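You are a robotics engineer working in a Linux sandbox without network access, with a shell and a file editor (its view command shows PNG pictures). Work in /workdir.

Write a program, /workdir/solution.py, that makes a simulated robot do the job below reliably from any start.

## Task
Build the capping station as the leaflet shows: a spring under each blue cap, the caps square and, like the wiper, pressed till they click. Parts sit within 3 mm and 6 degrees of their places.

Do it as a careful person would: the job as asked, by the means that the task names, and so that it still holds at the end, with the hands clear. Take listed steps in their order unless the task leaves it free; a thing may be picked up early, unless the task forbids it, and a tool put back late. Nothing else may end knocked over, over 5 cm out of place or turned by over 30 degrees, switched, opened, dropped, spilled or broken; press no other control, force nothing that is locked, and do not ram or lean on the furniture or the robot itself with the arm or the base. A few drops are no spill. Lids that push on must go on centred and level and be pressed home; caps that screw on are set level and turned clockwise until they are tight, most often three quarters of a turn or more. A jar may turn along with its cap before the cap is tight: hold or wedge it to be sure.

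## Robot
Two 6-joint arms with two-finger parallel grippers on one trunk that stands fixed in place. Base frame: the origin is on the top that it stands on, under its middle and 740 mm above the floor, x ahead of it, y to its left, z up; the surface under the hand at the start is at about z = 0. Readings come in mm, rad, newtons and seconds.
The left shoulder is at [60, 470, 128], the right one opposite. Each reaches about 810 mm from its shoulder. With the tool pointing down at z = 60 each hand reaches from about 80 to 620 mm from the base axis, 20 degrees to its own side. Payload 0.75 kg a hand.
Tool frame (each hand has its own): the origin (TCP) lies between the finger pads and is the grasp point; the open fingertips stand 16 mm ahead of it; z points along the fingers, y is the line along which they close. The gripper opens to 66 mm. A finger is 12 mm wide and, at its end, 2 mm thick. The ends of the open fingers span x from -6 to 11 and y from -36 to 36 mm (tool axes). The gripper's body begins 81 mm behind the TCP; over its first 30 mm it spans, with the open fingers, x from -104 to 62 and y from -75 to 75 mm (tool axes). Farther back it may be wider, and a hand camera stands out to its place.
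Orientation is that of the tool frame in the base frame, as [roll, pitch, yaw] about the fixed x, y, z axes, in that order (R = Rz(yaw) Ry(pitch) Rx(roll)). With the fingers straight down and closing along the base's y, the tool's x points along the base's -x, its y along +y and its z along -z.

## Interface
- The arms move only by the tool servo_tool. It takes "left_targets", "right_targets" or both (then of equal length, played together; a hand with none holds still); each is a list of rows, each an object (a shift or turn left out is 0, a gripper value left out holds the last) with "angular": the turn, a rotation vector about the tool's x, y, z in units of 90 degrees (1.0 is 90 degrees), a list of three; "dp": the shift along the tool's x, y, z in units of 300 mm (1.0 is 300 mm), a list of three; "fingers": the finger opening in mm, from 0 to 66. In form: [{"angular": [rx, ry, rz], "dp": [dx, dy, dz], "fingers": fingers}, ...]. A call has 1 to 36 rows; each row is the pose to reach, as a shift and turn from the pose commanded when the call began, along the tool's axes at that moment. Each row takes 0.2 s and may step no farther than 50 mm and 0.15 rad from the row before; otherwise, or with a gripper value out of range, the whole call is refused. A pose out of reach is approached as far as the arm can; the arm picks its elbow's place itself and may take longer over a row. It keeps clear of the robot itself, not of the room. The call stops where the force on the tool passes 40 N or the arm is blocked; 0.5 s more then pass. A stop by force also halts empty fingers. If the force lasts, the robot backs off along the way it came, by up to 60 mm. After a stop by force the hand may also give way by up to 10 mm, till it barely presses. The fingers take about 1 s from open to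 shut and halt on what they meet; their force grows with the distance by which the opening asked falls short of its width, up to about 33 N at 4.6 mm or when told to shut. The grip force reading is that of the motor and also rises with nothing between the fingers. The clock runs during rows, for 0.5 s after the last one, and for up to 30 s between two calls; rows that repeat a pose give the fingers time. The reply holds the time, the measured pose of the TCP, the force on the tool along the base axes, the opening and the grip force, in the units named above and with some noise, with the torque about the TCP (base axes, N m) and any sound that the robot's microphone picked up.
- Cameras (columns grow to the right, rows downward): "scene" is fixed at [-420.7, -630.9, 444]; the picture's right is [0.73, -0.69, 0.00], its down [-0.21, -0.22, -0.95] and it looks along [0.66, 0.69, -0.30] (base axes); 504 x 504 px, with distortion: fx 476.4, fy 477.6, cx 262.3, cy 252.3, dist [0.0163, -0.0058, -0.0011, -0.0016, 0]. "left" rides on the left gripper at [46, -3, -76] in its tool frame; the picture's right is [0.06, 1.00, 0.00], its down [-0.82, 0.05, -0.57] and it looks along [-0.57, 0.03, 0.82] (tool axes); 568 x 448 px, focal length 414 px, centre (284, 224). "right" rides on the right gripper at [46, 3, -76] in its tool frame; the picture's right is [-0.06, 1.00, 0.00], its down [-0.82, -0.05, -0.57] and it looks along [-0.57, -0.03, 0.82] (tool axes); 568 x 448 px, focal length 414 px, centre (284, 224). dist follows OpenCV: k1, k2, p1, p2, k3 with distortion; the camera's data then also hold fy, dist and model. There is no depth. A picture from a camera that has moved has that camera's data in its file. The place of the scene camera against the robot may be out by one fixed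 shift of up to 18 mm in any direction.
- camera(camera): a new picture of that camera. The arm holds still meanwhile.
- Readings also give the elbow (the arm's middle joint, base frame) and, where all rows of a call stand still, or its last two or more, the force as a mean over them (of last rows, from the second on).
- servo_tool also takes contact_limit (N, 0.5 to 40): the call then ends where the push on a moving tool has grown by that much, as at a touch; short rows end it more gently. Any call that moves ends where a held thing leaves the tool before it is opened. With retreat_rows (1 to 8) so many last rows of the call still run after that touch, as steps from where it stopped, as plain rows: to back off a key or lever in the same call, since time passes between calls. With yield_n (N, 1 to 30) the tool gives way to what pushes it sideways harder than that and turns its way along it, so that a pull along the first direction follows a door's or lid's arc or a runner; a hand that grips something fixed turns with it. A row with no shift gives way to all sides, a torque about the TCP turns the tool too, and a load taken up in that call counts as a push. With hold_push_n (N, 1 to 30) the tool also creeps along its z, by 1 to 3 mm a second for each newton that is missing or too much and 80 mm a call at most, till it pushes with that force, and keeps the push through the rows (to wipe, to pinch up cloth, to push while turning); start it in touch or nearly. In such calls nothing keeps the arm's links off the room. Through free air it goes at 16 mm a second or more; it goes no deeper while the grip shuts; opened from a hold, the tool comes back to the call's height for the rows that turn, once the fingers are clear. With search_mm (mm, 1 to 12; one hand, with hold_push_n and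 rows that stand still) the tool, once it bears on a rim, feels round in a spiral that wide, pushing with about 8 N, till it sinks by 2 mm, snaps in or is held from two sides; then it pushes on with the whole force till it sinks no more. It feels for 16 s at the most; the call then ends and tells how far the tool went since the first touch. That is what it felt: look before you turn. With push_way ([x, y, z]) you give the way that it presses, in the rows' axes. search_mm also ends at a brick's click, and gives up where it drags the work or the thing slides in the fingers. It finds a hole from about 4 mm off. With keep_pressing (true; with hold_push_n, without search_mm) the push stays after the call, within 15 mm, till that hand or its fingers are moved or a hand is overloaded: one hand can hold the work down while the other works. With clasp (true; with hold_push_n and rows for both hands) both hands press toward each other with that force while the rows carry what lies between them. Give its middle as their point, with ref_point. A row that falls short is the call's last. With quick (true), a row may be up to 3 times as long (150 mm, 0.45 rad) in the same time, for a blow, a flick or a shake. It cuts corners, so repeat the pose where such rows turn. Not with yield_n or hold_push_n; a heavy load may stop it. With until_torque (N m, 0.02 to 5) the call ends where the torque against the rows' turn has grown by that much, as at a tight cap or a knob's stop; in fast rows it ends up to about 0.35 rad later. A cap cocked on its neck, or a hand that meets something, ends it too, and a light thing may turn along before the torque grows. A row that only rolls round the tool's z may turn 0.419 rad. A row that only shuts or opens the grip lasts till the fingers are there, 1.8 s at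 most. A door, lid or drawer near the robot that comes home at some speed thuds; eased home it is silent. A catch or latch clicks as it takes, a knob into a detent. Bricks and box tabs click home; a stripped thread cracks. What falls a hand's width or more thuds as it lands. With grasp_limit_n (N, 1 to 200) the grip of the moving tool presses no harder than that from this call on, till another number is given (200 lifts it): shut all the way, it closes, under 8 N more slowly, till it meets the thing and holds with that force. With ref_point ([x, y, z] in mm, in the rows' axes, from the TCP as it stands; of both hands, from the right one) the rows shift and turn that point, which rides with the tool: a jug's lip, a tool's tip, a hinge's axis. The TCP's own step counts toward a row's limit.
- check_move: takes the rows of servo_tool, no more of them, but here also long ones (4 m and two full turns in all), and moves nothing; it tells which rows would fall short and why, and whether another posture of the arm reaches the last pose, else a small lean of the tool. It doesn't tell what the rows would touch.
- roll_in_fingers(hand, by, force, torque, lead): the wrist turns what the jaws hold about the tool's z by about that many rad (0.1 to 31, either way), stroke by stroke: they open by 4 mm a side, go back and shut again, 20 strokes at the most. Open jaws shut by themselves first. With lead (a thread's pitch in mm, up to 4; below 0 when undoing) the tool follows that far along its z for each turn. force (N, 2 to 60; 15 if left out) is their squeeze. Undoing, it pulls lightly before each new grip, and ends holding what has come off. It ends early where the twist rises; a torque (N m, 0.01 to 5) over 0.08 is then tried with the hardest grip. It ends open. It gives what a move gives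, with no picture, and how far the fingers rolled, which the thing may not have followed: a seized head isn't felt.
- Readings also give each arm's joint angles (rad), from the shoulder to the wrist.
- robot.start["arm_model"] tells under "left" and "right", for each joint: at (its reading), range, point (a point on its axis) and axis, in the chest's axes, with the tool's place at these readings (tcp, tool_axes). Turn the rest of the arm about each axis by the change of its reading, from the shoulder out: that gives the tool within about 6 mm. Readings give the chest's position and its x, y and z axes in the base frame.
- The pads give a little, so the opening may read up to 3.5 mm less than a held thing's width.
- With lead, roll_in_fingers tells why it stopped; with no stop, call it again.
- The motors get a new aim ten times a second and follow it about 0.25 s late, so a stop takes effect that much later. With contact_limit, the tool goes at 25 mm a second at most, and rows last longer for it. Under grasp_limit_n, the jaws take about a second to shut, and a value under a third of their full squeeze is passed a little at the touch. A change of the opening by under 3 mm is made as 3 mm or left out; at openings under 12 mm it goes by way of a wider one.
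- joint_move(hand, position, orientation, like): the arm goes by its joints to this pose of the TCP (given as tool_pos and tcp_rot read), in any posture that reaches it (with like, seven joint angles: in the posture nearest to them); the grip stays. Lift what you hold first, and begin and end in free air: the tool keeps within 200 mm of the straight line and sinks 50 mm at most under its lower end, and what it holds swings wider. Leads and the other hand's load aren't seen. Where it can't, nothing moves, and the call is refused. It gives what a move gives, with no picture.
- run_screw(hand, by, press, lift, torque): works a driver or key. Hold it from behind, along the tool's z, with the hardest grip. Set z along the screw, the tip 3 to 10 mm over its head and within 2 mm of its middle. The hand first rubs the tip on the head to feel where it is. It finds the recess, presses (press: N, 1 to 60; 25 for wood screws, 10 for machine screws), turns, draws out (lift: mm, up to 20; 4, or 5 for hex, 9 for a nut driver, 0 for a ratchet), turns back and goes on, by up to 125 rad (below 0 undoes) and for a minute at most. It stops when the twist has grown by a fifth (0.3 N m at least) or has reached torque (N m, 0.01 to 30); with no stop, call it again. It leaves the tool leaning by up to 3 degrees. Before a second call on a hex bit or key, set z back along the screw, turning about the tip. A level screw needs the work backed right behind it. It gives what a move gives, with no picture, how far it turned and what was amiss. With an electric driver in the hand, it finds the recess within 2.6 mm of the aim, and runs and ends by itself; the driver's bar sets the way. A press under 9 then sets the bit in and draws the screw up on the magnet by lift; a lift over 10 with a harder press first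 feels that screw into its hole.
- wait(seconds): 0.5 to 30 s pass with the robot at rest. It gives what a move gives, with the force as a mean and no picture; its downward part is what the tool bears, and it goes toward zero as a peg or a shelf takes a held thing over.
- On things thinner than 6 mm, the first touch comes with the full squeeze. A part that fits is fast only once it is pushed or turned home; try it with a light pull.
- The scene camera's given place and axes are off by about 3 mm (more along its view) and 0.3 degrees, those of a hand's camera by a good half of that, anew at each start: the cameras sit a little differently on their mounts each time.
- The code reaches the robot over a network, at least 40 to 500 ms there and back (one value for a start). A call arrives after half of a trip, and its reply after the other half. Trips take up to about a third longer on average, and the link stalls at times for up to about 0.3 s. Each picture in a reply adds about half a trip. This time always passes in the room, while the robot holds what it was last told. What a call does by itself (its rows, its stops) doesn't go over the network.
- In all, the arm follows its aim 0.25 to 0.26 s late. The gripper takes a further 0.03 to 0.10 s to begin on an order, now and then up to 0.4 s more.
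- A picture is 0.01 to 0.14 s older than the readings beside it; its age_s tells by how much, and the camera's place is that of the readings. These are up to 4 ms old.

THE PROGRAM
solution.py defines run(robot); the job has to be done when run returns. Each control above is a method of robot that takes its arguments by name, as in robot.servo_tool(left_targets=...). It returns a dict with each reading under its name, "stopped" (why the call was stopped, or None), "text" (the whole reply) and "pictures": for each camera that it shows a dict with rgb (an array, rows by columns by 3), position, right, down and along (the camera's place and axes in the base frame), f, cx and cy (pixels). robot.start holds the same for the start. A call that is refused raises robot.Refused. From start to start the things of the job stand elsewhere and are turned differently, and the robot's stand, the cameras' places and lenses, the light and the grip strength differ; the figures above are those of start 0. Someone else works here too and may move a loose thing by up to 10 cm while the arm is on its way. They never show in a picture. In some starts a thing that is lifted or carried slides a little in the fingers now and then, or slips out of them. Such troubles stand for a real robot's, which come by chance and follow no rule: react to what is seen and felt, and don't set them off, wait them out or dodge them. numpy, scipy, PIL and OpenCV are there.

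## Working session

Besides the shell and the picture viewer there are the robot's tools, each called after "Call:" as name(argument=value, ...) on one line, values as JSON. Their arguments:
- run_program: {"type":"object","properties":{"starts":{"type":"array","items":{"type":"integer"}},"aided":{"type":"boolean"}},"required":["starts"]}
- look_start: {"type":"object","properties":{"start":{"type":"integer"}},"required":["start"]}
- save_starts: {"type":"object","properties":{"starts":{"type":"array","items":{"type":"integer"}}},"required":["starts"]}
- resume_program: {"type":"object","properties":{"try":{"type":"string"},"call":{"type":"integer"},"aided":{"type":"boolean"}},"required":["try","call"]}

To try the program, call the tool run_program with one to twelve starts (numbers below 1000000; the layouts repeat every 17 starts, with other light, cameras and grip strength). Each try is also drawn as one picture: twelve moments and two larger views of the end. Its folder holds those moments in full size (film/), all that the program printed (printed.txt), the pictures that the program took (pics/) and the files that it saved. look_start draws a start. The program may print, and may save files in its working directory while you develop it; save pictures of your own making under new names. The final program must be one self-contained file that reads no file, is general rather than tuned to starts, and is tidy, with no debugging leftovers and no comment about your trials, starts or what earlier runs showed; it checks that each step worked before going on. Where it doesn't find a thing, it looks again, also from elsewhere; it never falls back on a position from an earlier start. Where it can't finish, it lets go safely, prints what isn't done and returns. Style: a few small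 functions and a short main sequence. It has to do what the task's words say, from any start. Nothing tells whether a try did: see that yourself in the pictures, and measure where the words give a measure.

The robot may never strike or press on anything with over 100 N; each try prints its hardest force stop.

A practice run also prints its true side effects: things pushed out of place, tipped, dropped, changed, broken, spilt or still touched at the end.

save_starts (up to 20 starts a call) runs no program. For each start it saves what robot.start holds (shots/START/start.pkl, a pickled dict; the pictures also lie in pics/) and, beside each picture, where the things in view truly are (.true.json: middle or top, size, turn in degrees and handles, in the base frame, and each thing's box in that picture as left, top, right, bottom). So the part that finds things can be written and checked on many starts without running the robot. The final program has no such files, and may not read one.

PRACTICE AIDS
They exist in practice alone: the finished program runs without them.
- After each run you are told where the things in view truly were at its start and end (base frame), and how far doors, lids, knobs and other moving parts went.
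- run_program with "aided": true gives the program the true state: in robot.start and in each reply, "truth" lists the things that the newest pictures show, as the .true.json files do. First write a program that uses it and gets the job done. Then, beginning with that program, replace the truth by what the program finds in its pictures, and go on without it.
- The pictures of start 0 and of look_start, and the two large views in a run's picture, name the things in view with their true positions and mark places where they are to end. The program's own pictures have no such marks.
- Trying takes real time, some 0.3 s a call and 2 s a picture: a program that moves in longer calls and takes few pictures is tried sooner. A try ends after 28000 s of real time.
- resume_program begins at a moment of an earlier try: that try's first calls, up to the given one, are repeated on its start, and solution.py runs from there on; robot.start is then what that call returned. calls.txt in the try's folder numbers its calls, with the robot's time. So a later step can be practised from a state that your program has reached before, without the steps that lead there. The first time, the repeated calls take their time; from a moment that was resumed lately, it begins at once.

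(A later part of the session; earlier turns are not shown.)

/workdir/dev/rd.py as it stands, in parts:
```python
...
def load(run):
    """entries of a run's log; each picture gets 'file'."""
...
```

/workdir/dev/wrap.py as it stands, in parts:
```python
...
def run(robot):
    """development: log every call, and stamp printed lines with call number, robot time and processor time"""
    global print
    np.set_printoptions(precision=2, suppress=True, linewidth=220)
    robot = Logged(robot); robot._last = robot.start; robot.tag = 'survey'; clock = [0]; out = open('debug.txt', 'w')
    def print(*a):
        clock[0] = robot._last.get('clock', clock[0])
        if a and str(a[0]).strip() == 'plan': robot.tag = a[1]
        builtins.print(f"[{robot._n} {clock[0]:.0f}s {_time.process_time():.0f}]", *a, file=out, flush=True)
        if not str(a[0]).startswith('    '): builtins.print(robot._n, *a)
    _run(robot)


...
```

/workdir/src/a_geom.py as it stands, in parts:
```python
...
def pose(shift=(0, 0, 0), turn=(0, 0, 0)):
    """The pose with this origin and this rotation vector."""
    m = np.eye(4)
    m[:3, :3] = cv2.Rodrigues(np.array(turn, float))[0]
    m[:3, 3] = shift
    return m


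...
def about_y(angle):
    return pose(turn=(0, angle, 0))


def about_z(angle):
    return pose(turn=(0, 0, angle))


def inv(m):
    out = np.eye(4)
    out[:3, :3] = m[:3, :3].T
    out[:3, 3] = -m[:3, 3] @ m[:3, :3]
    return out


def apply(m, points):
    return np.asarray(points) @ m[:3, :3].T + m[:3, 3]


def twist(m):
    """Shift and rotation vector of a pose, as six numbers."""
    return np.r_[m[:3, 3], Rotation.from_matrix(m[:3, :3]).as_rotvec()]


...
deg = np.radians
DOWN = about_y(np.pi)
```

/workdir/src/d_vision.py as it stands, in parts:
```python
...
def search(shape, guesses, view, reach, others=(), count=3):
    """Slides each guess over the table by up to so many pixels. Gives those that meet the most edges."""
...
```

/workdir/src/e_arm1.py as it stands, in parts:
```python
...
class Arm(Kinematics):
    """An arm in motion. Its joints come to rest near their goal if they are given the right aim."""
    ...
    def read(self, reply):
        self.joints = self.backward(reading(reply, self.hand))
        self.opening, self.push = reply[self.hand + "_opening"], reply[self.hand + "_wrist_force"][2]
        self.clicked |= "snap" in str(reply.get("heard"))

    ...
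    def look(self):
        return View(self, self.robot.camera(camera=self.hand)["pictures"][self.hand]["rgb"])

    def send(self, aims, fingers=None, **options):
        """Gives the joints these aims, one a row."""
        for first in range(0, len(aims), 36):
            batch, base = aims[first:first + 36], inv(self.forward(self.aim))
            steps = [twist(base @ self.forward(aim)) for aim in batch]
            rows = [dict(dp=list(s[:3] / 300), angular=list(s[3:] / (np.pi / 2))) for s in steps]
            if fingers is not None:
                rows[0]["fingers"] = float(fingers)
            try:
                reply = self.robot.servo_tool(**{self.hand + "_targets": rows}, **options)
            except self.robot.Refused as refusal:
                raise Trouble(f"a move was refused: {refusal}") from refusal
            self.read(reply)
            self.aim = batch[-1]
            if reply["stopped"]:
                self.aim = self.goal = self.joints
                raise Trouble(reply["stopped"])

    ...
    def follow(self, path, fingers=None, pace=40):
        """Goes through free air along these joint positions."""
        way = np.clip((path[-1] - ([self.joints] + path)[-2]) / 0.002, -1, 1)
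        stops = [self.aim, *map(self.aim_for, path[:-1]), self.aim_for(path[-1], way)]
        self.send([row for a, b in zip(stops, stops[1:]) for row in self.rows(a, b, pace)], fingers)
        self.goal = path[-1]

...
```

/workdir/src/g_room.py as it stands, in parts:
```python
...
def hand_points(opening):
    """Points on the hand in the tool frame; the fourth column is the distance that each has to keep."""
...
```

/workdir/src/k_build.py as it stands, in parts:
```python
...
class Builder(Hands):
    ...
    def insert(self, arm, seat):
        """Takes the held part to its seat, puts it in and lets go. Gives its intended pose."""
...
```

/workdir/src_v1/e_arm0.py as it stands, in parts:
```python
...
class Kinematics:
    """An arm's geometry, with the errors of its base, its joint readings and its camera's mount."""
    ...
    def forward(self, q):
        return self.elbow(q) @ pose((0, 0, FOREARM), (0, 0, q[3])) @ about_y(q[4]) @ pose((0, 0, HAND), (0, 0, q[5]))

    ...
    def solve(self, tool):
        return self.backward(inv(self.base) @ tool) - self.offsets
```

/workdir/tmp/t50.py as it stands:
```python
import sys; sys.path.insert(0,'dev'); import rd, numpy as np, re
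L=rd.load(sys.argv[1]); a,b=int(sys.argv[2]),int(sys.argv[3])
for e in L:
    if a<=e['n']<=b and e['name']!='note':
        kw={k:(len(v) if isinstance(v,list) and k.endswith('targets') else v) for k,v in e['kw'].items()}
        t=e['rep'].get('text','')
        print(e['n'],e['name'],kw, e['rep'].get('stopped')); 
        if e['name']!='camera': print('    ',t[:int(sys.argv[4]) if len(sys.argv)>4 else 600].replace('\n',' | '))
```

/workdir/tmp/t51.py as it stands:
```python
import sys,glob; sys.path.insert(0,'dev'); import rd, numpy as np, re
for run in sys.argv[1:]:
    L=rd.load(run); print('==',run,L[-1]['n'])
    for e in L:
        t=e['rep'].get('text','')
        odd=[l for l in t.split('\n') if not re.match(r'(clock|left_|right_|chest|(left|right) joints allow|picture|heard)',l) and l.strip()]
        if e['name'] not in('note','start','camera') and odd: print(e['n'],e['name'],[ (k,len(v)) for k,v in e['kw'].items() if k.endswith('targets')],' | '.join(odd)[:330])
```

View /workdir/runs/021_start108/film.png

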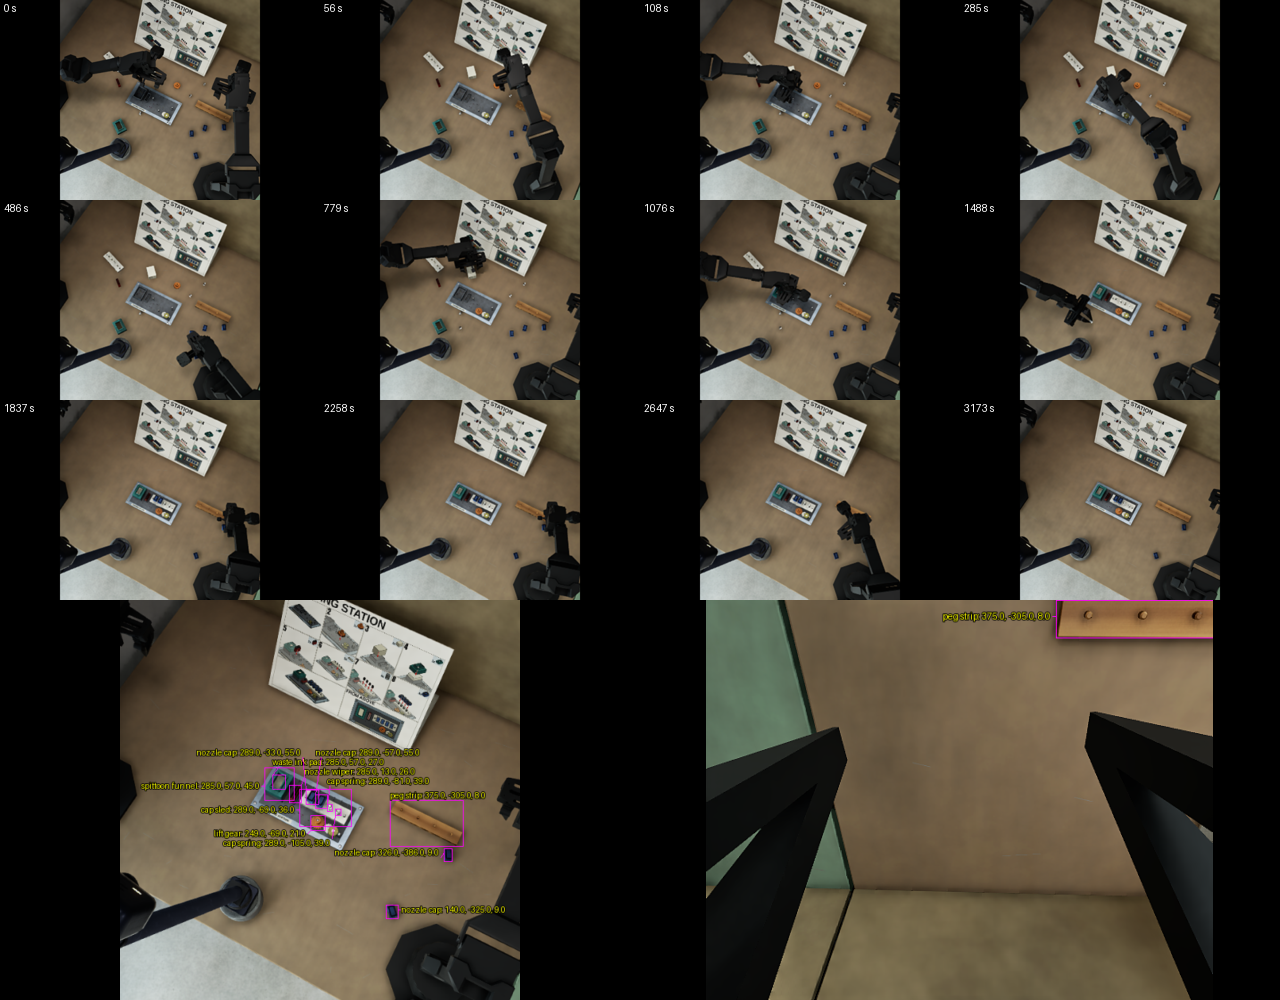

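```bash
cd /workdir
cat > dev/exp11.py <<'E'


import pickle, time, re
def rows_of(arm, aims):
    base = inv(arm.forward(arm.aim))
    return [dict(dp=list(s[:3] / 300), angular=list(s[3:] / (np.pi / 2))) for s in (twist(base @ arm.forward(a)) for a in aims)]
def run(robot):
    np.set_printoptions(precision=2, suppress=True, linewidth=220)
    arms = [Arm(robot, 'left'), Arm(robot, 'right')]
    for a in arms:
        a.follow([READY])
    out = []; f = open('debug.txt', 'w')
    for arm, swings in ((arms[1], (0, 60, 100)), (arms[0], (60,))):
      for swing, z, tilt, heading in itertools.product(swings, (20, 90), (0, -20, 20), range(-150, 151, 30)):
        def tool(r): return pose(arm.shoulder * (1, 1, 0), (0, 0, -arm.side * deg(swing))) @ pose((r, 0, z), (0, 0, deg(heading))) @ about_y(deg(tilt)) @ DOWN
        radii = np.arange(270, 90, -6.)
        qs = [arm.solve(tool(r)) for r in radii]
        qs = list(np.linspace(arm.aim, qs[0], 7)[1:-1]) + qs
        try:
            rep = robot.check_move(**{arm.hand + '_targets': rows_of(arm, qs)})
            t = rep['text']
        except robot.Refused as e:
            t = 'REFUSED ' + str(e)
        out.append(dict(hand=arm.hand, swing=swing, z=z, tilt=tilt, heading=heading, qs=qs, text=t))
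        print(arm.hand, swing, z, tilt, heading, t[:400].replace('\n', ' | '), file=f, flush=True)
    pickle.dump(out, open('checks.pkl', 'wb'))
    print({k: v for k, v in rep.items() if k != 'pictures'})
    # resync near the table
    arm = arms[1]
    for z in (120, 50, 30):
        arm.follow([arm.solve(pose((330, -470, z)) @ DOWN)])
        before = arm.joints; m = arm.forward(arm.aim); t0 = time.time()
        try:
            rep = robot.joint_move(hand='right', position=list(m[:3, 3]), orientation=list(Rotation.from_matrix(m[:3, :3]).as_euler('xyz')))
            arm.read(rep); print(z, (arm.joints - before) * 1000, rep['clock'], rep['text'][-300:], time.time() - t0)
        except robot.Refused as e:
            print(z, 'refused', e)
    arm.follow([READY])
E
cat > tmp/ready.py <<'E'
READY = np.array([0, -0.17, 1.67, 0, 1.64, 0])
E
dev/mk.sh src/a_geom.py src/e_arm0.py src/e_arm1.py tmp/ready.py dev/exp11.py
```

```text
264 solution.py
```

Call:
run_program(starts=[0])

```text
start 0: the program ran to its end; ended at 66 s after 275 calls; force stops 0; side effects: none; picture: runs/022_start0/film.png
truly, at the start (base frame, mm): lift gear middle [144.0, -7.0, 11.0], turned -115.0 degrees; waste ink pad middle [435.0, 43.0, 17.0], turned -146.0 degrees; spittoon funnel middle [127.0, 322.0, 15.0], turned 64.0 degrees; cap sled middle [84.0, 102.0, 17.0], turned -99.0 degrees; cap spring middle [264.0, 204.0, 8.0], turned 101.0 degrees; cap spring middle [255.0, -128.0, 8.0], turned -20.0 degrees; cap spring middle [423.0, -57.0, 8.0], turned 28.0 degrees; cap spring middle [365.0, -93.0, 8.0], turned 170.0 degrees; nozzle wiper middle [342.0, 280.0, 16.0], turned 140.0 degrees; nozzle cap middle [288.0, -259.0, 9.0], turned 89.0 degrees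; nozzle cap middle [427.0, -114.0, 9.0], turned 60.0 degrees; nozzle cap middle [507.0, -270.0, 9.0], turned 34.0 degrees; nozzle cap middle [222.0, -195.0, 9.0], turned -78.0 degrees; peg strip middle [375.0, -255.0, 8.0], turned -90.0 degrees; station leaflet middle [619.0, 59.0, 133.0], turned -87.0 degrees
truly, at the end (base frame, mm): lift gear middle [144.0, -7.0, 11.0], turned -115.0 degrees; waste ink pad middle [435.0, 43.0, 17.0], turned -146.0 degrees; spittoon funnel middle [127.0, 322.0, 15.0], turned 64.0 degrees; cap sled middle [84.0, 102.0, 17.0], turned -99.0 degrees; cap spring middle [264.0, 204.0, 8.0], turned 101.0 degrees; cap spring middle [255.0, -128.0, 8.0], turned -20.0 degrees; cap spring middle [423.0, -57.0, 8.0], turned 28.0 degrees; cap spring middle [365.0, -93.0, 8.0], turned 170.0 degrees; nozzle wiper middle [342.0, 280.0, 16.0], turned 140.0 degrees; nozzle cap middle [288.0, -259.0, 9.0], turned 89.0 degrees; nozzle cap middle [427.0, -114.0, 9.0], turned 60.0 degrees; nozzle cap middle [222.0, -195.0, 9.0], turned -78.0 degrees; peg strip middle [375.0, -255.0, 8.0], turned -90.0 degrees
{'stopped': None, 'text': "left hand would fall short: row 31, 32, 33, 34, 35 (row 31: the arm would meet the robot's body; short by 5.0 mm and 0.0 rad; no clear posture reaches the last pose from here)", 'left hand would fall short': "row 31, 32, 33, 34, 35 (row 31: the arm would meet the robot's body; short by 5.0 mm and 0.0 rad; no clear posture reaches the last pose from here)"}
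120 [-0.   -0.33  0.32  0.    0.01 -0.  ] 58.9 e: [2.9, 0.2, 0.5]
right_moment: [-0.06, 0.06, 0.04]
right_opening: 65.9
right_finger_force: 0.0
right_joint angles: [-0.003, -0.232, 0.0, 2.176, 0.002, 1.189, -0.005]
right_elbow: [49.1, -470.0, 434.1]
chest position: [0.1, 0.1, 127.9]
chest axes: [[1.0, 0.0, 0.0], [0.0, 1.0, 0.0], [0.0, 0.0, 1.0]] 0.4001917839050293
50 [ 0.    0.85  1.13  0.01  0.02 -0.  ] 61.5 ce: [0.7, -0.6, 1.3]
right_moment: [0.0, 0.07, -0.05]
right_opening: 65.9
right_finger_force: 0.0
right_joint angles: [0.003, -0.091, 0.0, 2.313, -0.002, 0.922, 0.003]
right_elbow: [92.0, -470.1, 432.1]
chest position: [0.1, 0.1, 127.9]
chest axes: [[1.0, 0.0, 0.0], [0.0, 1.0, 0.0], [0.0, 0.0, 1.0]] 0.7336840629577637
30 [-0.37  2.92  0.51 -0.   -3.43 -0.37] 63.4 : [0.3, 1.0, 2.4]
right_moment: [-0.01, 0.09, -0.04]
right_opening: 65.9
right_finger_force: 0.0
right_joint angles: [0.003, -0.045, 0.0, 2.346, -0.002, 0.838, 0.002]
right_elbow: [105.9, -469.9, 430.0]
chest position: [0.1, 0.1, 127.9]
chest axes: [[1.0, 0.0, 0.0], [0.0, 1.0, 0.0], [0.0, 0.0, 1.0]] 0.3267860412597656
```

```bash
cd /workdir; cat > tmp/t52.py <<'E'
import sys; sys.path.insert(0,'dev'); from dv import *; import re, collections
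C=pickle.load(open('runs/022_start0/checks.pkl','rb'))
radii=np.arange(270,90,-6.)
rows=collections.OrderedDict(); why=collections.Counter()
for c in C:
    m=re.search(r'\(row (\d+): ([^;]*);',c['text'])
    k=(c['hand'],c['swing'],c['z'],c['tilt'])
    if m:
        i=int(m.group(1))-1; w=m.group(2); why[w]+=1
        s=f"{int(radii[i-5]) if i>=5 else -1:4d}{'b' if 'body' in w else 'j' if 'joint' in w else '?'}"
    else: s='   - '
    rows.setdefault(k,[]).append(s)
print(why); print(' '*26,*[f'{h:5d}' for h in range(-150,151,30)])
for k,v in rows.items(): print(f'{str(k):26s}',*v)
E
python tmp/t52.py
```

```text
Counter({"the arm would meet the robot's body": 232, 'joint 6 at its end (1 is at the shoulder)': 32})
                            -150  -120   -90   -60   -30     0    30    60    90   120   150
('right', 0, 20, 0)         156b  168b  168b  168b  156b  132b  156b  168b  168b  168b  156b
('right', 0, 20, -20)       138b  162b  174b  186b  180b  192b  186b  186b  180b  162b  138b
('right', 0, 20, 20)        228b  186b  180b  162b  138b  114b  138b  162b  174b  186b  228b
('right', 0, 90, 0)         126b  138b  144b  144b  132b  114b  132b  138b  144b  144b  132b
('right', 0, 90, -20)       126b  138b  144b  144b  138b  114b  132b  144b  144b  144b  132b
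('right', 0, 90, 20)        126b  138b  144b  144b  138b  120b  132b  138b  144b  144b  132b
('right', 60, 20, 0)        144b  168b  168b  174b  162b  132b  144b  168b  168b  174b  270j
('right', 60, 20, -20)      126b  150b  168b  186b  174b  192b  186b  186b  180b  270j  270j
('right', 60, 20, 20)       228b  186b  180b  162b  138b  114b  126b  150b  168b  192b  270j
('right', 60, 90, 0)        114b  132b  144b  144b  132b  114b  120b  138b  144b  144b  270j
('right', 60, 90, -20)      114b  138b  144b  144b  132b  114b  120b  138b  150b  270j  270j
('right', 60, 90, 20)       120b  132b  144b  144b  138b  120b  126b  144b  144b  144b  270j
('right', 100, 20, 0)       156b  174b  168b  174b  144b  132b  156b  174b  270j   -1j   -1j
('right', 100, 20, -20)     132b  162b  180b  192b  180b  192b  174b  192b  270j   -1j   -1j
('right', 100, 20, 20)      210b  192b  168b  156b  126b  114b  138b  162b  270j   -1j   -1j
('right', 100, 90, 0)       132b  144b  150b  144b  126b  114b  138b  150b  270j   -1j   -1j
('right', 100, 90, -20)     132b  144b  150b  150b  126b  114b  138b  150b  270j   -1j   -1j
('right', 100, 90, 20)      132b  150b  150b  144b  132b  120b  138b  150b  270j   -1j   -1j
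('left', 60, 20, 0)         270j  168b  168b  168b  144b  132b  156b  174b  168b  168b  144b
('left', 60, 20, -20)       270j  162b  180b  186b  186b  192b  174b  186b  168b  150b  126b
('left', 60, 20, 20)        270j  192b  168b  150b  126b  114b  138b  162b  180b  186b  228b
('left', 60, 90, 0)         270j  144b  144b  138b  120b  120b  138b  144b  144b  132b  120b
('left', 60, 90, -20)       270j  144b  144b  138b  126b  114b  138b  144b  144b  138b  120b
('left', 60, 90, 20)        270j  144b  144b  144b  126b  120b  138b  144b  144b  132b  120b
```

```bash
cd /workdir; cat > tmp/t53.py <<'E'
import sys; sys.path.insert(0,'dev'); from dv import *; import re, collections
C=pickle.load(open('runs/022_start0/checks.pkl','rb'))
st=rd.load('021_start108')[0]['rep']; K={h:Kinematics(st,h) for h in('left','right')}
P=hand_points(66)[:,:3]
rows=collections.OrderedDict()
for c in C:
    m=re.search(r'\(row (\d+): ([^;]*);',c['text']); k=(c['hand'],c['swing'],c['z'],c['tilt']); s='        '
    if m and 'body' in m.group(2):
        q=c['qs'][int(m.group(1))-1]; a=K[c['hand']]; p=apply(a.forward(q),P)-a.shoulder*(1,1,0)
        r=np.hypot(p[:,0],p[:,1]); ok=p[:,2]<230; i=np.argmin(np.where(ok,r,999)); s=f'{r[i]:4.0f}/{p[i,2]:3.0f}'
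    rows.setdefault(k,[]).append(s)
print(' '*26,*[f'{h:8d}' for h in range(-150,151,30)])
for k,v in rows.items(): print(f'{str(k):26s}',*v)
E
python tmp/t53.py
```

```text
                               -150     -120      -90      -60      -30        0       30       60       90      120      150
('right', 0, 20, 0)          57/156   84/124   92/124   91/ 91   98/114   70/114   98/114   91/ 91   92/124   84/124   57/156
('right', 0, 20, -20)        61/148   96/ 99   98/130   91/109   75/221   87/221   81/221   91/109  104/130   96/ 99   61/148
('right', 0, 20, 20)         99/108   88/105  104/ 96  103/ 96  102/107   80/107  102/107  103/ 96   98/ 96   88/105   99/108
('right', 0, 90, 0)          40/226   55/194   68/194   67/194   74/184   52/184   74/184   61/194   68/194   61/194   42/184
('right', 0, 90, -20)        50/218   74/169   68/200   50/179   57/206   26/157   51/206   50/179   68/200   79/169   56/218
('right', 0, 90, 20)         38/202   44/175   68/166   87/166  102/177   86/177   96/177   81/166   68/166   49/175   42/171
('right', 60, 20, 0)         49/156   84/124   92/124   96/124  104/114   70/114   86/114   91/ 91   92/124   90/124         
('right', 60, 20, -20)       50/148   85/ 99   92/130   91/109   69/221   87/221   81/221   91/109  104/130                  
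('right', 60, 20, 20)        99/108   88/105  104/ 96  103/ 96  102/107   80/107   90/107   92/ 96   92/ 96   94/105         
('right', 60, 90, 0)         38/226   49/194   68/194   67/194   74/184   52/184   63/184   61/194   68/194   61/161         
('right', 60, 90, -20)       39/218   74/169   68/200   50/179   51/206   26/157   39/206   44/179   74/200                  
('right', 60, 90, 20)        32/202   38/175   68/166   87/166  102/177   86/177   90/177   87/166   68/166   49/175         
('right', 100, 20, 0)        57/156   90/124   92/124   96/124   86/114   70/114   98/114   96/124                           
('right', 100, 20, -20)      56/148   96/ 99  104/130   97/109   75/221   87/221   69/221   97/109                           
('right', 100, 20, 20)       85/108   94/105   92/ 96   98/ 96   90/107   80/107  102/107  103/ 96                           
('right', 100, 90, 0)        42/226   61/194   74/194   67/194   69/184   52/184   80/184   73/194                           
('right', 100, 90, -20)      56/218   79/169   74/200   56/179   45/206   26/157   57/206   56/179                           
('right', 100, 90, 20)       42/171   54/175   74/166   87/166   96/177   86/177  102/177   92/166                           
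('left', 60, 20, 0)                   84/124   92/124   91/ 91   86/114   70/114   98/114   96/124   92/124   84/124   49/156
('left', 60, 20, -20)                 96/ 99  104/130   91/109   81/221   87/221   69/221   91/109   92/130   85/ 99   50/148
('left', 60, 20, 20)                  94/105   92/ 96   92/ 96   90/107   80/107  102/107  103/ 96  104/ 96   88/105   99/108
('left', 60, 90, 0)                   61/161   68/194   61/194   63/184   58/184   80/184   67/194   68/194   49/194   38/226
('left', 60, 90, -20)                 79/169   68/200   44/179   45/206   26/157   57/206   50/179   68/200   74/169   44/218
('left', 60, 90, 20)                  49/175   68/166   87/166   90/177   86/177  102/177   87/166   68/166   38/175   32/202
```

```bash
cd /workdir; cat runs/021_start108/debug.txt | grep -v "is it" | grep -v settle| cut -c1-170 | awk -F'[][ ]' '$2>=165 && $2<=235'; echo; cat runs/021_start111/debug.txt | grep -v "is it" | grep -v settle | cut -c1-170 | awk -F'[][ ]' '$2>=375 && $2<=470'
```

```text
[165 713s 137]     in hand 0.92 [ 0.3   0.08 -0.49 -0.12 -0.45 -0.2 ] 0.9 13.6
[165 713s 137]     station 0.63 [ 0.42 -0.61  0.11  0.05 -0.   -0.04]
[169 735s 137]     down 15.5 [ 0.4  -0.33 15.28] 0.8 False
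[170 737s 137]     down 11.0 [ 0.32 -0.21 11.29] 1.6 False
[171 739s 137]     down 6.5 [0.41 0.07 6.78] 1.2 False
[172 742s 137]     down 2.0 [ 0.15 -0.18  2.28] 2.1 False
[173 745s 137]     down -3 [-0.03 -0.39  0.08] 8.5 False
[174 745s 138]     in hand 0.89 [-0.14 -0.03  0.21  0.05  0.36 -0.24] 0.89 13.6
[179 745s 138]     check 0.98 [ 0.63 -0.2  -0.65  0.1   0.09  0.22]
[179 745s 138]     plan pad True left [415.69  58.66   0.  ] 40 58 1.2 0
[182 745s 138]     see pad 1.0 [-0.18  0.06  0.54 -0.01 -0.02 -0.11]
[184 774s 138]     see pad 0.92 [ 0.03  0.03  0.01 -0.03 -0.1   0.  ]
[186 779s 139]     see pad 0.95 [-0.31 -0.85  0.09 -0.05 -0.07  0.14]
[190 792s 139]     at grasp [ 0.3  -1.43 -3.86  0.33  0.18  0.09] opening 37.1
[191 796s 139] Trying again: the pad cannot be put down as it is held
[196 796s 140]     in hand 0.86 [-0.75 -0.38  0.65  0.96  0.02  0.07] 0.83 35.3
[210 796s 146]     inspected pad 0.97 [ 77.24 -77.62  16.2 ] [-0. -0.  1.] 2
[210 796s 146]     plan pad True left [ 77.24 -77.62   0.  ] 40 58 1.3 0
[214 796s 147]     see pad 0.94 [ 1.09  0.08 -0.35  0.   -0.06 -0.07]
[217 909s 147]     see pad 0.91 [-0.17  0.75  0.21  0.02  0.15  0.16]
[220 918s 147]     at grasp [-0.41 -0.69 -1.4   0.09 -0.38 -0.1 ] opening 36.4
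[223 918s 148]     in hand 0.85 [-0.09 -0.03 -0.08  0.11  0.18 -0.04] 0.85 35.0
[223 918s 148]     station 0.9 [ 0.04 -0.42 -0.1  -0.05 -0.02  0.  ]
[225 936s 148]     down 15.0 [-0.33 -0.51 14.51] -0.1 False
[226 939s 148]     down 10.5 [-0.35 -0.42 10.32] 1.5 False
[227 941s 148]     down 6.0 [-0.36 -0.4   5.81] 1.7 False
[228 944s 148]     down 1.5 [-0.38 -0.95  0.69] 1.0 False
[229 946s 148]     down -3 [-0.59 -0.4   0.52] 9.2 False
[230 946s 148]     in hand 0.91 [ 0.13  0.05 -0.04  0.13  0.25  0.06] 0.91 35.3
[235 946s 148]     check 0.98 [ 0.08 -0.62 -0.06  0.49 -0.24 -0.05]
[235 946s 148]     plan funnel True left [96.34 62.26  0.  ] 47 65 1.8 0

[376 1137s 163]     see cap 0.96 [ 0.91  0.04  0.31 -0.    0.06 -0.24]
[379 1157s 163]     see cap 0.91 [-0.   -0.21  0.03  0.02  0.07  0.21]
[382 1167s 164]     at grasp [-1.52  2.05  2.1  -0.7  -0.4  -0.22] opening 26.8
[385 1167s 164]     in hand 0.82 [ 1.03  0.1   0.53 -0.24 -0.13  0.25] 0.49 26.8
[385 1167s 164]     station 0.63 [-0.53 -0.2  -0.09  0.11 -0.3   0.13]
[390 1192s 164]     down 3.5 [-0.13 -0.47  2.53] 2.3 False
[391 1194s 164]     down -3 [-0.42 -0.83  0.73] 10.3 True
[396 1194s 165]     check 0.96 [-0.43  0.05  1.3  -0.03 -0.43  0.43]
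[396 1194s 165]     plan cap True right [ 252.06 -273.04    0.  ] 28 46 1.5 0
[398 1194s 165]     see cap 0.88 [ 0.14 -0.02  0.62 -0.08 -0.03  0.15]
[400 1211s 165]     see cap 0.9 [ 0.14 -0.05  0.07 -0.03 -0.03  0.08]
[403 1219s 165]     at grasp [ 0.39  0.6   2.34 -0.49 -0.26  0.24] opening 26.8
[406 1219s 166]     in hand 0.84 [ 0.34  0.14  0.09 -0.18 -0.17  0.23] 0.83 26.8
[406 1219s 166]     station 0.62 [-0.07 -0.14  0.31  0.05 -0.19  0.46]
[412 1247s 166]     down 3.5 [-0.68  0.05  3.86] 0.7 False
[413 1249s 166]     down -3 [0.03 0.91 1.78] 9.5 False
[414 1249s 167]     in hand 0.85 [-0.14 -0.01  0.37 -0.14  0.3  -0.02] 0.84 26.8
[415 1252s 167]     press 10 [241.15 -50.87  69.6 ] 11.7 False
[416 1254s 167]     press 14 [241.18 -50.86  69.53] 17.2 False
[417 1256s 167]     press 18 [241.18 -50.86  69.54] 19.0 False
[418 1257s 167]     press 23 [241.16 -50.88  69.6 ] 24.0 False
[419 1259s 167]     press 30 [241.15 -50.98  69.58] 28.1 False
[423 1267s 167]     press 10 [240.97 -51.66  69.72] 13.0 False
[424 1269s 167]     press 14 [240.96 -51.76  69.7 ] 17.8 False
[425 1271s 167]     press 18 [240.95 -51.76  69.7 ] 19.8 False
[426 1272s 167]     press 23 [240.83 -51.87  69.68] 24.3 False
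[427 1274s 167]     press 30 [240.8  -51.85  69.65] 28.5 False
[431 1283s 167]     press 10 [240.84 -52.31  69.92] 14.0 False
[432 1284s 167]     press 14 [240.81 -52.32  69.98] 18.1 False
[433 1286s 167]     press 18 [240.81 -52.32  69.97] 20.0 False
[434 1288s 167]     press 23 [240.88 -52.32  69.94] 22.6 False
[435 1290s 167]     press 30 [240.88 -52.3   69.96] 28.7 False
[438 1296s 167] The cap was pressed down, but no click was heard.
[443 1296s 167]     check 0.96 [-0.34 -0.51  1.23 -0.3  -0.25 -0.12]
[443 1296s 167]     plan cap True right [ 190.02 -243.09    0.  ] 28 46 1.5 0
[445 1296s 167]     see cap 0.94 [0.76 0.09 0.6  0.04 0.02 0.46]
[449 1319s 167]     see cap 0.94 [-0.56  0.2  -0.12  0.08  0.04 -0.24]
[452 1327s 168]     at grasp [-0.96  1.81  0.47 -0.7  -0.31 -0.07] opening 27.3
[455 1327s 169]     in hand 0.88 [ 0.14  0.14 -0.01  0.08 -0.13  0.22] 0.86 27.3
[455 1327s 169]     station 0.65 [-0.05  0.01  0.61  0.19 -0.26  0.13]
[458 1347s 169]     down 3.5 [-0.32  0.5   3.85] 0.9 False
[459 1349s 169]     down -3 [-0.42 -0.13  0.58] 12.9 True
[464 1349s 169]     check 0.93 [ 0.16  0.29  0.51  0.03 -0.15  0.27]
[464 1349s 169]     plan cap True right [438.09 -88.34   0.  ] 28 46 4.4 0
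[466 1349s 169]     see cap 0.91 [ 0.32 -0.12  1.15  0.09  0.05  0.21]
```

```bash
cd /workdir; cat tmp/t41.py; cat runs/021_start112/debug.txt | grep -v "is it" | grep -v settle | cut -c1-170 | grep -E "inspected|plan|Try|Not|nothing"
```

```text
import sys; sys.path.insert(0,'/workdir/dev')
from dv import *
run=sys.argv[1]; a,b=int(sys.argv[2]),int(sys.argv[3]); name=sys.argv[4] if len(sys.argv)>4 else None
arms,V=views(run,lambda e:a<=e['n']<=b); ims=[]
for v in V:
    print(v.n,v.arm.hand,round(v.opening,1),[(t['centre'],t['yaw'],t['tilt'],t['foot_top_z']) for t in (v.truth or []) if name and name in t['name']])
    im=np.ascontiguousarray(v.rgb[::-1,::-1]); cv2.putText(im,str(v.n),(3,14),0,.5,(255,255,0),1,cv2.LINE_AA); ims.append(im)
sheet(ims,3)
[68 0s 94]     inspected peg strip 0.66 [ 386.97 -210.79    7.75] [-0.  0.  1.] 2
[73 0s 96]     inspected gear 0.75 [146.81   5.32  11.  ] [-0. -0.  1.] 2
[77 0s 103]     inspected sled 0.86 [415.92 398.66  16.95] [-0.  0.  1.] 2
[81 0s 110]     inspected pad 0.84 [326.23 296.56  16.2 ] [0. 0. 1.] 2
[85 0s 114]     inspected funnel 0.96 [101.3  291.25  14.55] [ 0. -0.  1.] 2
[89 0s 116]     inspected wiper 0.8 [436.65  31.47  16.25] [-0.  0.  1.] 2
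[93 0s 118]     inspected cap 0.86 [395.21 128.91   8.35] [-0. -0.  1.] 2
[98 0s 120]     inspected cap 0.97 [ 224.12 -102.82    8.35] [-0.  0.  1.] 2
[102 0s 121]     inspected cap 0.89 [ 210.36 -299.45    8.35] [ 0. -0.  1.] 2
[106 0s 123]     inspected cap 0.88 [ 309.02 -383.23    8.35] [0. 0. 1.] 2
[111 0s 125]     inspected spring 0.79 [380.82  40.6    7.7 ] [-0. -0.  1.] 2
[116 0s 126]     inspected spring 0.75 [ 265.89 -231.27    7.7 ] [-0.  0.  1.] 2
[120 0s 127]     inspected spring 0.7 [ 393.62 -266.83    6.08] [-1.  0. -0.] 2
[125 0s 129]     inspected spring 0.97 [ 92.26 -38.16   7.7 ] [ 0. -0.  1.] 2
[125 0s 130]     plan gear True right [146.81   5.32   0.  ] 15 33 0.9 0
[150 575s 132]     plan pad True left [326.23 296.56   0.  ] 40 58 1.0 0
[176 638s 134]     plan funnel True left [101.3  291.25   0.  ] 47 65 1.6 0
[203 710s 137]     plan wiper True left [436.65  31.47   0.3 ] 40 58 2.7 0
[210 710s 139]     inspected gear 0.35 [442.73  31.79  18.08] [-1.  0.  0.] 2
[213 710s 141]     inspected gear 0.27 [442.52  35.68  18.08] [-0.  1. -0.] 3
[215 710s 141]     nothing at [449.19  33.6   10.  ]
[215 710s 141] Trying again: the wiper or something beside it has moved
[223 710s 143]     inspected wiper 0.81 [436.65  31.57  16.25] [-0.  0.  1.] 2
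[223 710s 143]     plan wiper True left [436.65  31.57   0.3 ] 40 58 3.7 0
[251 844s 145]     plan sled True left [415.92 398.66   0.  ] 40 58 2.0 0
[278 914s 150]     plan spring True left [380.82  40.6    0.  ] 12 30 1.9 0
[310 988s 153]     plan spring True left [ 92.26 -38.16   0.  ] 12 30 1.9 0
[336 1048s 155]     plan spring True right [ 265.89 -231.27    0.  ] 12 30 2.0 0
[366 1121s 156] Not finished: there is no way to take the spring. Still to be fitted: spring, cap, cap, cap, cap
```

```bash
cd /workdir; cat > tmp/t54.py <<'E'
import sys,glob; sys.path.insert(0,'dev'); import rd, numpy as np, re
for run in sys.argv[1:]:
    L=rd.load(run); print('==',run,[(e['n'],e['name'],e['rep']['heard']) for e in L if e['rep'].get('heard')])
E
python tmp/t54.py 021_start111 021_start104 021_start105 021_start108 020_start14; python tmp/t50.py 021_start111 413 413 1500; python - <<'E'
import sys; sys.path.insert(0,'/workdir/dev'); import rd
L=rd.load('021_start111')
for e in L:
    if e['rep'].get('truth') and 385<e['n']<495 and e['name']=='camera': print(e['n'],[(t['centre'],t['foot_top_z'],t['tilt']) for t in e['rep']['truth'] if 'nozzle cap' in t['name'] and t['centre'][2]>30])
print([e['rep']['truth'][0] for e in L if e['rep'].get('truth')][-1])
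E
```

```text
== 021_start111 [(219, 'servo_tool', 'snap'), (390, 'servo_tool', 'snap'), (458, 'servo_tool', 'snap'), (483, 'servo_tool', 'snap')]
== 021_start104 [(283, 'servo_tool', 'snap'), (458, 'servo_tool', 'snap'), (481, 'servo_tool', 'snap'), (502, 'servo_tool', 'snap'), (526, 'servo_tool', 'snap')]
== 021_start105 [(228, 'servo_tool', 'snap'), (426, 'servo_tool', 'snap'), (450, 'servo_tool', 'snap'), (474, 'servo_tool', 'snap'), (494, 'servo_tool', 'snap')]
== 021_start108 [(276, 'servo_tool', 'snap'), (471, 'servo_tool', 'snap'), (491, 'servo_tool', 'snap')]
== 020_start14 [(259, 'servo_tool', 'snap'), (444, 'servo_tool', 'snap'), (470, 'servo_tool', 'snap'), (488, 'servo_tool', 'snap'), (512, 'servo_tool', 'snap')]
413 camera {'camera': 'right'} None
395 [([239.0, -33.0, 55.0], [46.0, 63.0], 0)]
397 [([239.0, -33.0, 55.0], [46.0, 63.0], 0)]
399 [([239.0, -33.0, 55.0], [46.0, 63.0], 0)]
405 [([241.0, -58.0, 79.0], [71.0, 88.0], 0), ([239.0, -33.0, 55.0], [46.0, 63.0], 0)]
413 [([239.0, -56.0, 55.0], [46.0, 63.0], 0), ([239.0, -33.0, 55.0], [46.0, 63.0], 0)]
442 [([239.0, -58.0, 55.0], [46.0, 63.0], 0), ([239.0, -34.0, 55.0], [46.0, 63.0], 0)]
444 [([239.0, -58.0, 55.0], [46.0, 63.0], 0), ([239.0, -34.0, 55.0], [46.0, 63.0], 0)]
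448 [([239.0, -58.0, 55.0], [46.0, 63.0], 0), ([239.0, -34.0, 55.0], [46.0, 63.0], 0)]
454 [([241.0, -83.0, 78.0], [69.0, 86.0], 1), ([239.0, -58.0, 55.0], [46.0, 63.0], 0), ([239.0, -34.0, 55.0], [46.0, 63.0], 0)]
463 [([239.0, -82.0, 55.0], [46.0, 63.0], 0), ([239.0, -58.0, 55.0], [46.0, 63.0], 0), ([239.0, -34.0, 55.0], [46.0, 63.0], 0)]
465 [([239.0, -82.0, 55.0], [46.0, 63.0], 0), ([239.0, -58.0, 55.0], [46.0, 63.0], 0), ([239.0, -34.0, 55.0], [46.0, 63.0], 0)]
471 [([239.0, -82.0, 55.0], [46.0, 63.0], 0), ([239.0, -58.0, 55.0], [46.0, 63.0], 0), ([239.0, -34.0, 55.0], [46.0, 63.0], 0)]
477 [([239.0, -82.0, 55.0], [46.0, 63.0], 0), ([239.0, -58.0, 55.0], [46.0, 63.0], 0), ([239.0, -34.0, 55.0], [46.0, 63.0], 0), ([241.0, -106.0, 79.0], [70.0, 88.0], 1)]
482 [([239.0, -81.0, 55.0], [46.0, 63.0], 0), ([239.0, -57.0, 55.0], [46.0, 63.0], 0), ([239.0, -33.0, 55.0], [46.0, 63.0], 0), ([240.0, -104.0, 56.0], [47.0, 64.0], 0)]
488 [([239.0, -81.0, 55.0], [46.0, 63.0], 0), ([239.0, -57.0, 55.0], [46.0, 63.0], 0), ([239.0, -33.0, 55.0], [46.0, 63.0], 0), ([239.0, -105.0, 55.0], [46.0, 63.0], 0)]
{'name': 'lift gear', 'centre': [199.0, -69.0, 21.0], 'size': [36.0, 36.0, 22.0], 'yaw': 104.0, 'tilt': 0, 'foot_top_z': [10.0, 32.0]}
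```

```bash
cd /workdir; python tmp/t50.py 021_start111 410 415 1800 | sed 's/left_[a-z_ ]*: [^|]*|//g; s/chest.*axes: [^|]*//'; python tmp/t50.py 021_start111 390 390 1800 | sed 's/left_[a-z_ ]*: [^|]*|//g'; python - <<'E'
import sys; sys.path.insert(0,'/workdir/dev'); import rd
L=rd.load('021_start111')
print([ (e['n'],{k:v for k,v in e['rep'].items() if k not in('pictures','truth')}) for e in L if e['n']==413 and e['name']=='camera'])
E
```

```text
410 servo_tool {'right_targets': 10} None
     clock: 1244.3 |         right_tool_pos: [246.0, -53.0, 77.5] | right_tcp_rot: [-3.065, -0.063, -1.569] | right_wrist_force: [0.6, 0.9, 1.6] | right_moment: [0.0, -0.03, 0.03] | right_opening: 26.8 | right_finger_force: 32.3 | right_joint angles: [1.192, 0.429, 0.0, 1.478, -0.099, 1.264, -0.353] | right_elbow: [126.2, -303.9, 376.0] | right joints allow a turn about the tool's z of: [3.316, -2.618] | 
411 servo_tool {'right_targets': 7} None
     clock: 1246.7 |         right_tool_pos: [245.4, -53.2, 71.7] | right_tcp_rot: [-3.07, -0.065, -1.567] | right_wrist_force: [-0.6, 0.7, 0.7] | right_moment: [-0.05, 0.05, -0.03] | right_opening: 26.8 | right_finger_force: 32.6 | right_joint angles: [1.192, 0.438, 0.0, 1.489, -0.096, 1.251, -0.354] | right_elbow: [127.1, -302.1, 375.0] | right joints allow a turn about the tool's z of: [3.316, -2.618] | 
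412 servo_tool {'right_targets': 8} None
     clock: 1249.3 |         right_tool_pos: [246.0, -52.4, 69.6] | right_tcp_rot: [-3.069, -0.061, -1.565] | right_wrist_force: [-0.8, 0.5, 9.5] | right_moment: [-0.17, 0.11, -0.03] | right_opening: 26.8 | right_finger_force: 33.2 | right_joint angles: [1.192, 0.44, 0.0, 1.491, -0.096, 1.243, -0.354] | right_elbow: [127.0, -301.0, 373.9] | right joints allow a turn about the tool's z of: [3.316, -2.618] | 
413 camera {'camera': 'right'} None
414 servo_tool {'right_targets': 4} None
     clock: 1252.0 |         right_tool_pos: [245.9, -52.8, 69.0] | right_tcp_rot: [-3.069, -0.061, -1.565] | right_wrist_force: [0.0, -0.3, 11.7] | right_moment: [0.12, 0.0, -0.05] | right_opening: 26.8 | right_finger_force: 33.4 | right_joint angles: [1.192, 0.44, 0.0, 1.494, -0.096, 1.239, -0.354] | right_elbow: [127.0, -301.0, 373.9] | right joints allow a turn about the tool's z of: [3.316, -2.618] | 
415 servo_tool {'right_targets': 4} None
     clock: 1253.7 |         right_tool_pos: [246.0, -52.8, 69.0] | right_tcp_rot: [-3.07, -0.07, -1.566] | right_wrist_force: [-1.0, -1.7, 17.2] | right_moment: [0.19, -0.02, -0.04] | right_opening: 26.8 | right_finger_force: 32.7 | right_joint angles: [1.192, 0.445, 0.0, 1.484, -0.096, 1.251, -0.354] | right_elbow: [128.0, -299.7, 373.1] | right joints allow a turn about the tool's z of: [3.316, -2.618] | 
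390 servo_tool {'right_targets': 8} None
     clock: 1194.1 |         right_tool_pos: [245.3, -29.8, 68.3] | right_tcp_rot: [-3.061, -0.059, -1.569] | right_wrist_force: [0.3, -0.5, 10.3] | right_moment: [-0.11, 0.1, 0.05] | right_opening: 26.8 | right_finger_force: 33.2 | right_joint angles: [1.213, 0.508, 0.0, 1.382, -0.101, 1.279, -0.332] | right_elbow: [128.9, -285.0, 361.0] | right joints allow a turn about the tool's z of: [3.316, -2.618] | chest position: [-0.3, 0.1, 128.0] | chest axes: [[1.0, 0.0, 0.0001], [0.0, 1.0, 0.0], [-0.0001, 0.0, 1.0]] | heard: snap
[(413, {'stopped': None, 'text': 'taken', 'taken': ''})]
```

```bash
cd /workdir; python tmp/t41.py 021_start112 116 120 spring; python - <<'E'
import sys; sys.path.insert(0,'/workdir/dev'); import rd, numpy as np
np.set_printoptions(precision=2,suppress=True)
L=rd.load('021_start112')
n=[e for e in L if e['name']=='note'][-1]
for k,p in n['kw']['parts']: print(k,p[:3,3],p[:3,1],p[:3,2])
print([t for e in L if e['rep'].get('truth') for t in e['rep']['truth'] if 'strip' in t['name']][-1])
E
```

```text
117 right 65.9 [([387.0, 43.0, 8.0], 64.0, 0, [0.0, 15.0]), ([273.0, -229.0, 8.0], 65.0, 0, [0.0, 15.0]), ([401.0, -265.0, 6.0], -141.0, 90, [-2.0, 13.0]), ([99.0, -36.0, 8.0], -168.0, 0, [0.0, 15.0])]
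119 right 65.9 [([387.0, 43.0, 8.0], 64.0, 0, [0.0, 15.0]), ([273.0, -229.0, 8.0], 65.0, 0, [0.0, 15.0]), ([401.0, -265.0, 6.0], -141.0, 90, [-2.0, 13.0]), ([99.0, -36.0, 8.0], -168.0, 0, [0.0, 15.0])]
peg strip [ 386.97 -210.79    0.  ] [-0.56  0.83  0.  ] [0. 0. 1.]
cap [395.21 128.91   0.  ] [-0.27 -0.96 -0.  ] [-0. -0.  1.]
cap [ 224.12 -102.82    0.  ] [-0.88  0.48  0.  ] [0. 0. 1.]
cap [ 210.36 -299.45    0.  ] [-0.09  1.   -0.  ] [-0.  0.  1.]
cap [ 309.02 -383.23    0.  ] [-0.12  0.99  0.  ] [-0. -0.  1.]
spring [282.01  17.14  30.31] [-0.71 -0.71 -0.01] [-0.01 -0.    1.  ]
spring [ 398.7  -272.62    6.08] [-0.75 -0.66  0.  ] [-0.66  0.75 -0.  ]
{'name': 'peg strip', 'centre': [394.0, -209.0, 8.0], 'size': [180.0, 36.0, 16.0], 'yaw': -55.0, 'tilt': 0, 'foot_top_z': [0.0, 16.0]}
```

View /workdir/tmp/a.png

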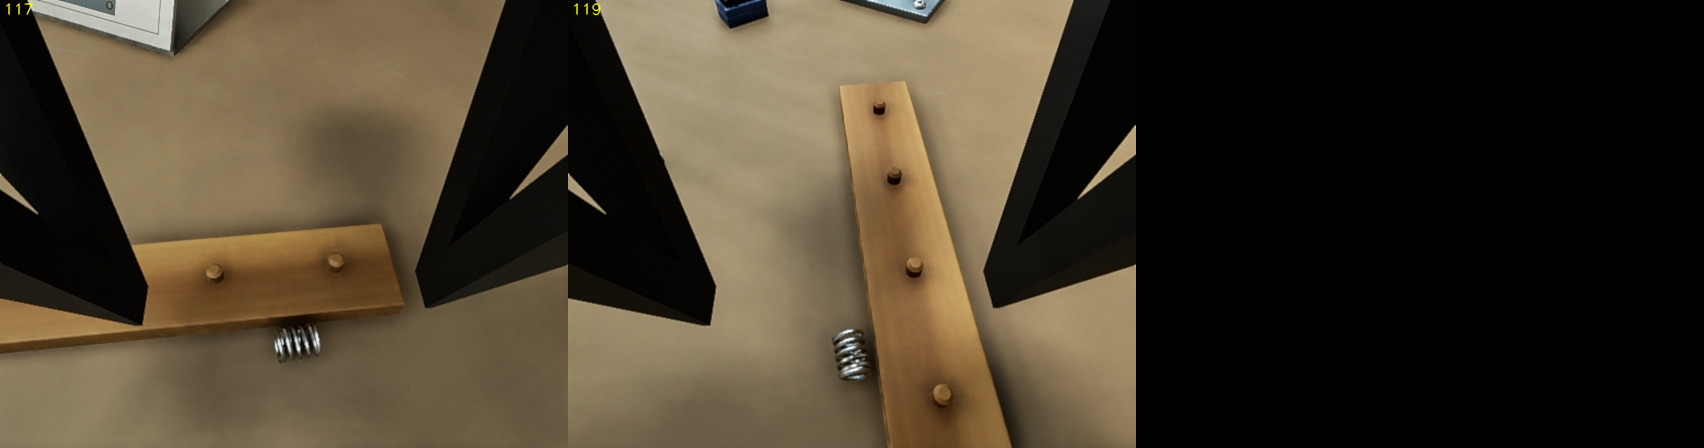

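```bash
cd /workdir; cat > dev/exp12.py <<'E'


import pickle, time, re
def rows_of(arm, aims):
    base = inv(arm.forward(arm.aim))
    return [dict(dp=list(s[:3] / 300), angular=list(s[3:] / (np.pi / 2))) for s in (twist(base @ arm.forward(a)) for a in aims)]
def run(robot):
    arms = [Arm(robot, 'left'), Arm(robot, 'right')]
    for a in arms:
        a.follow([READY])
    out = []
    for arm in arms:
      for swing, z, tilt, heading in itertools.product((-30, 10, 50), (20, 90, 170), (0,), range(-150, 151, 30)):
        def tool(r):
            p = apply(about_z(arm.side * deg(swing)), (r, 0, z)); d = p - arm.shoulder
            return pose(p, (0, 0, np.arctan2(d[1], d[0]) + deg(heading))) @ about_y(deg(tilt)) @ DOWN
        radii = np.arange(210, 30, -6.)
        qs = [arm.solve(tool(r)) for r in radii]
        qs = list(np.linspace(arm.aim, qs[0], 7)[1:-1]) + qs
        try:
            t = robot.check_move(**{arm.hand + '_targets': rows_of(arm, qs)})['text']
        except robot.Refused as e:
            t = 'REFUSED ' + str(e)
        out.append(dict(hand=arm.hand, swing=swing, z=z, tilt=tilt, heading=heading, qs=qs, text=t))
    pickle.dump(out, open('checks.pkl', 'wb'))
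E
dev/mk.sh src/a_geom.py src/e_arm0.py src/e_arm1.py tmp/ready.py dev/exp12.py
```

```text
251 solution.py
```

Call:
run_program(starts=[0])

```text
start 0: the program ran to its end; ended at 45 s after 202 calls; force stops 0; side effects: none; picture: runs/023_start0/film.png
truly, at the start (base frame, mm): lift gear middle [144.0, -7.0, 11.0], turned -115.0 degrees; waste ink pad middle [435.0, 43.0, 17.0], turned -146.0 degrees; spittoon funnel middle [127.0, 322.0, 15.0], turned 64.0 degrees; cap sled middle [84.0, 102.0, 17.0], turned -99.0 degrees; cap spring middle [264.0, 204.0, 8.0], turned 101.0 degrees; cap spring middle [255.0, -128.0, 8.0], turned -20.0 degrees; cap spring middle [423.0, -57.0, 8.0], turned 28.0 degrees; cap spring middle [365.0, -93.0, 8.0], turned 170.0 degrees; nozzle wiper middle [342.0, 280.0, 16.0], turned 140.0 degrees; nozzle cap middle [288.0, -259.0, 9.0], turned 89.0 degrees; nozzle cap middle [427.0, -114.0, 9.0], turned 60.0 degrees; nozzle cap middle [507.0, -270.0, 9.0], turned 34.0 degrees; nozzle cap middle [222.0, -195.0, 9.0], turned -78.0 degrees; peg strip middle [375.0, -255.0, 8.0], turned -90.0 degrees; station leaflet middle [619.0, 59.0, 133.0], turned -87.0 degrees
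truly, at the end (base frame, mm): lift gear middle [144.0, -7.0, 11.0], turned -115.0 degrees; waste ink pad middle [435.0, 43.0, 17.0], turned -146.0 degrees; spittoon funnel middle [127.0, 322.0, 15.0], turned 64.0 degrees; cap sled middle [84.0, 102.0, 17.0], turned -99.0 degrees; cap spring middle [264.0, 204.0, 8.0], turned 101.0 degrees; cap spring middle [255.0, -128.0, 8.0], turned -20.0 degrees; cap spring middle [423.0, -57.0, 8.0], turned 28.0 degrees; cap spring middle [365.0, -93.0, 8.0], turned 170.0 degrees; nozzle wiper middle [342.0, 280.0, 16.0], turned 140.0 degrees; nozzle cap middle [288.0, -259.0, 9.0], turned 89.0 degrees; nozzle cap middle [427.0, -114.0, 9.0], turned 60.0 degrees; nozzle cap middle [222.0, -195.0, 9.0], turned -78.0 degrees; peg strip middle [375.0, -255.0, 8.0], turned -90.0 degrees
```

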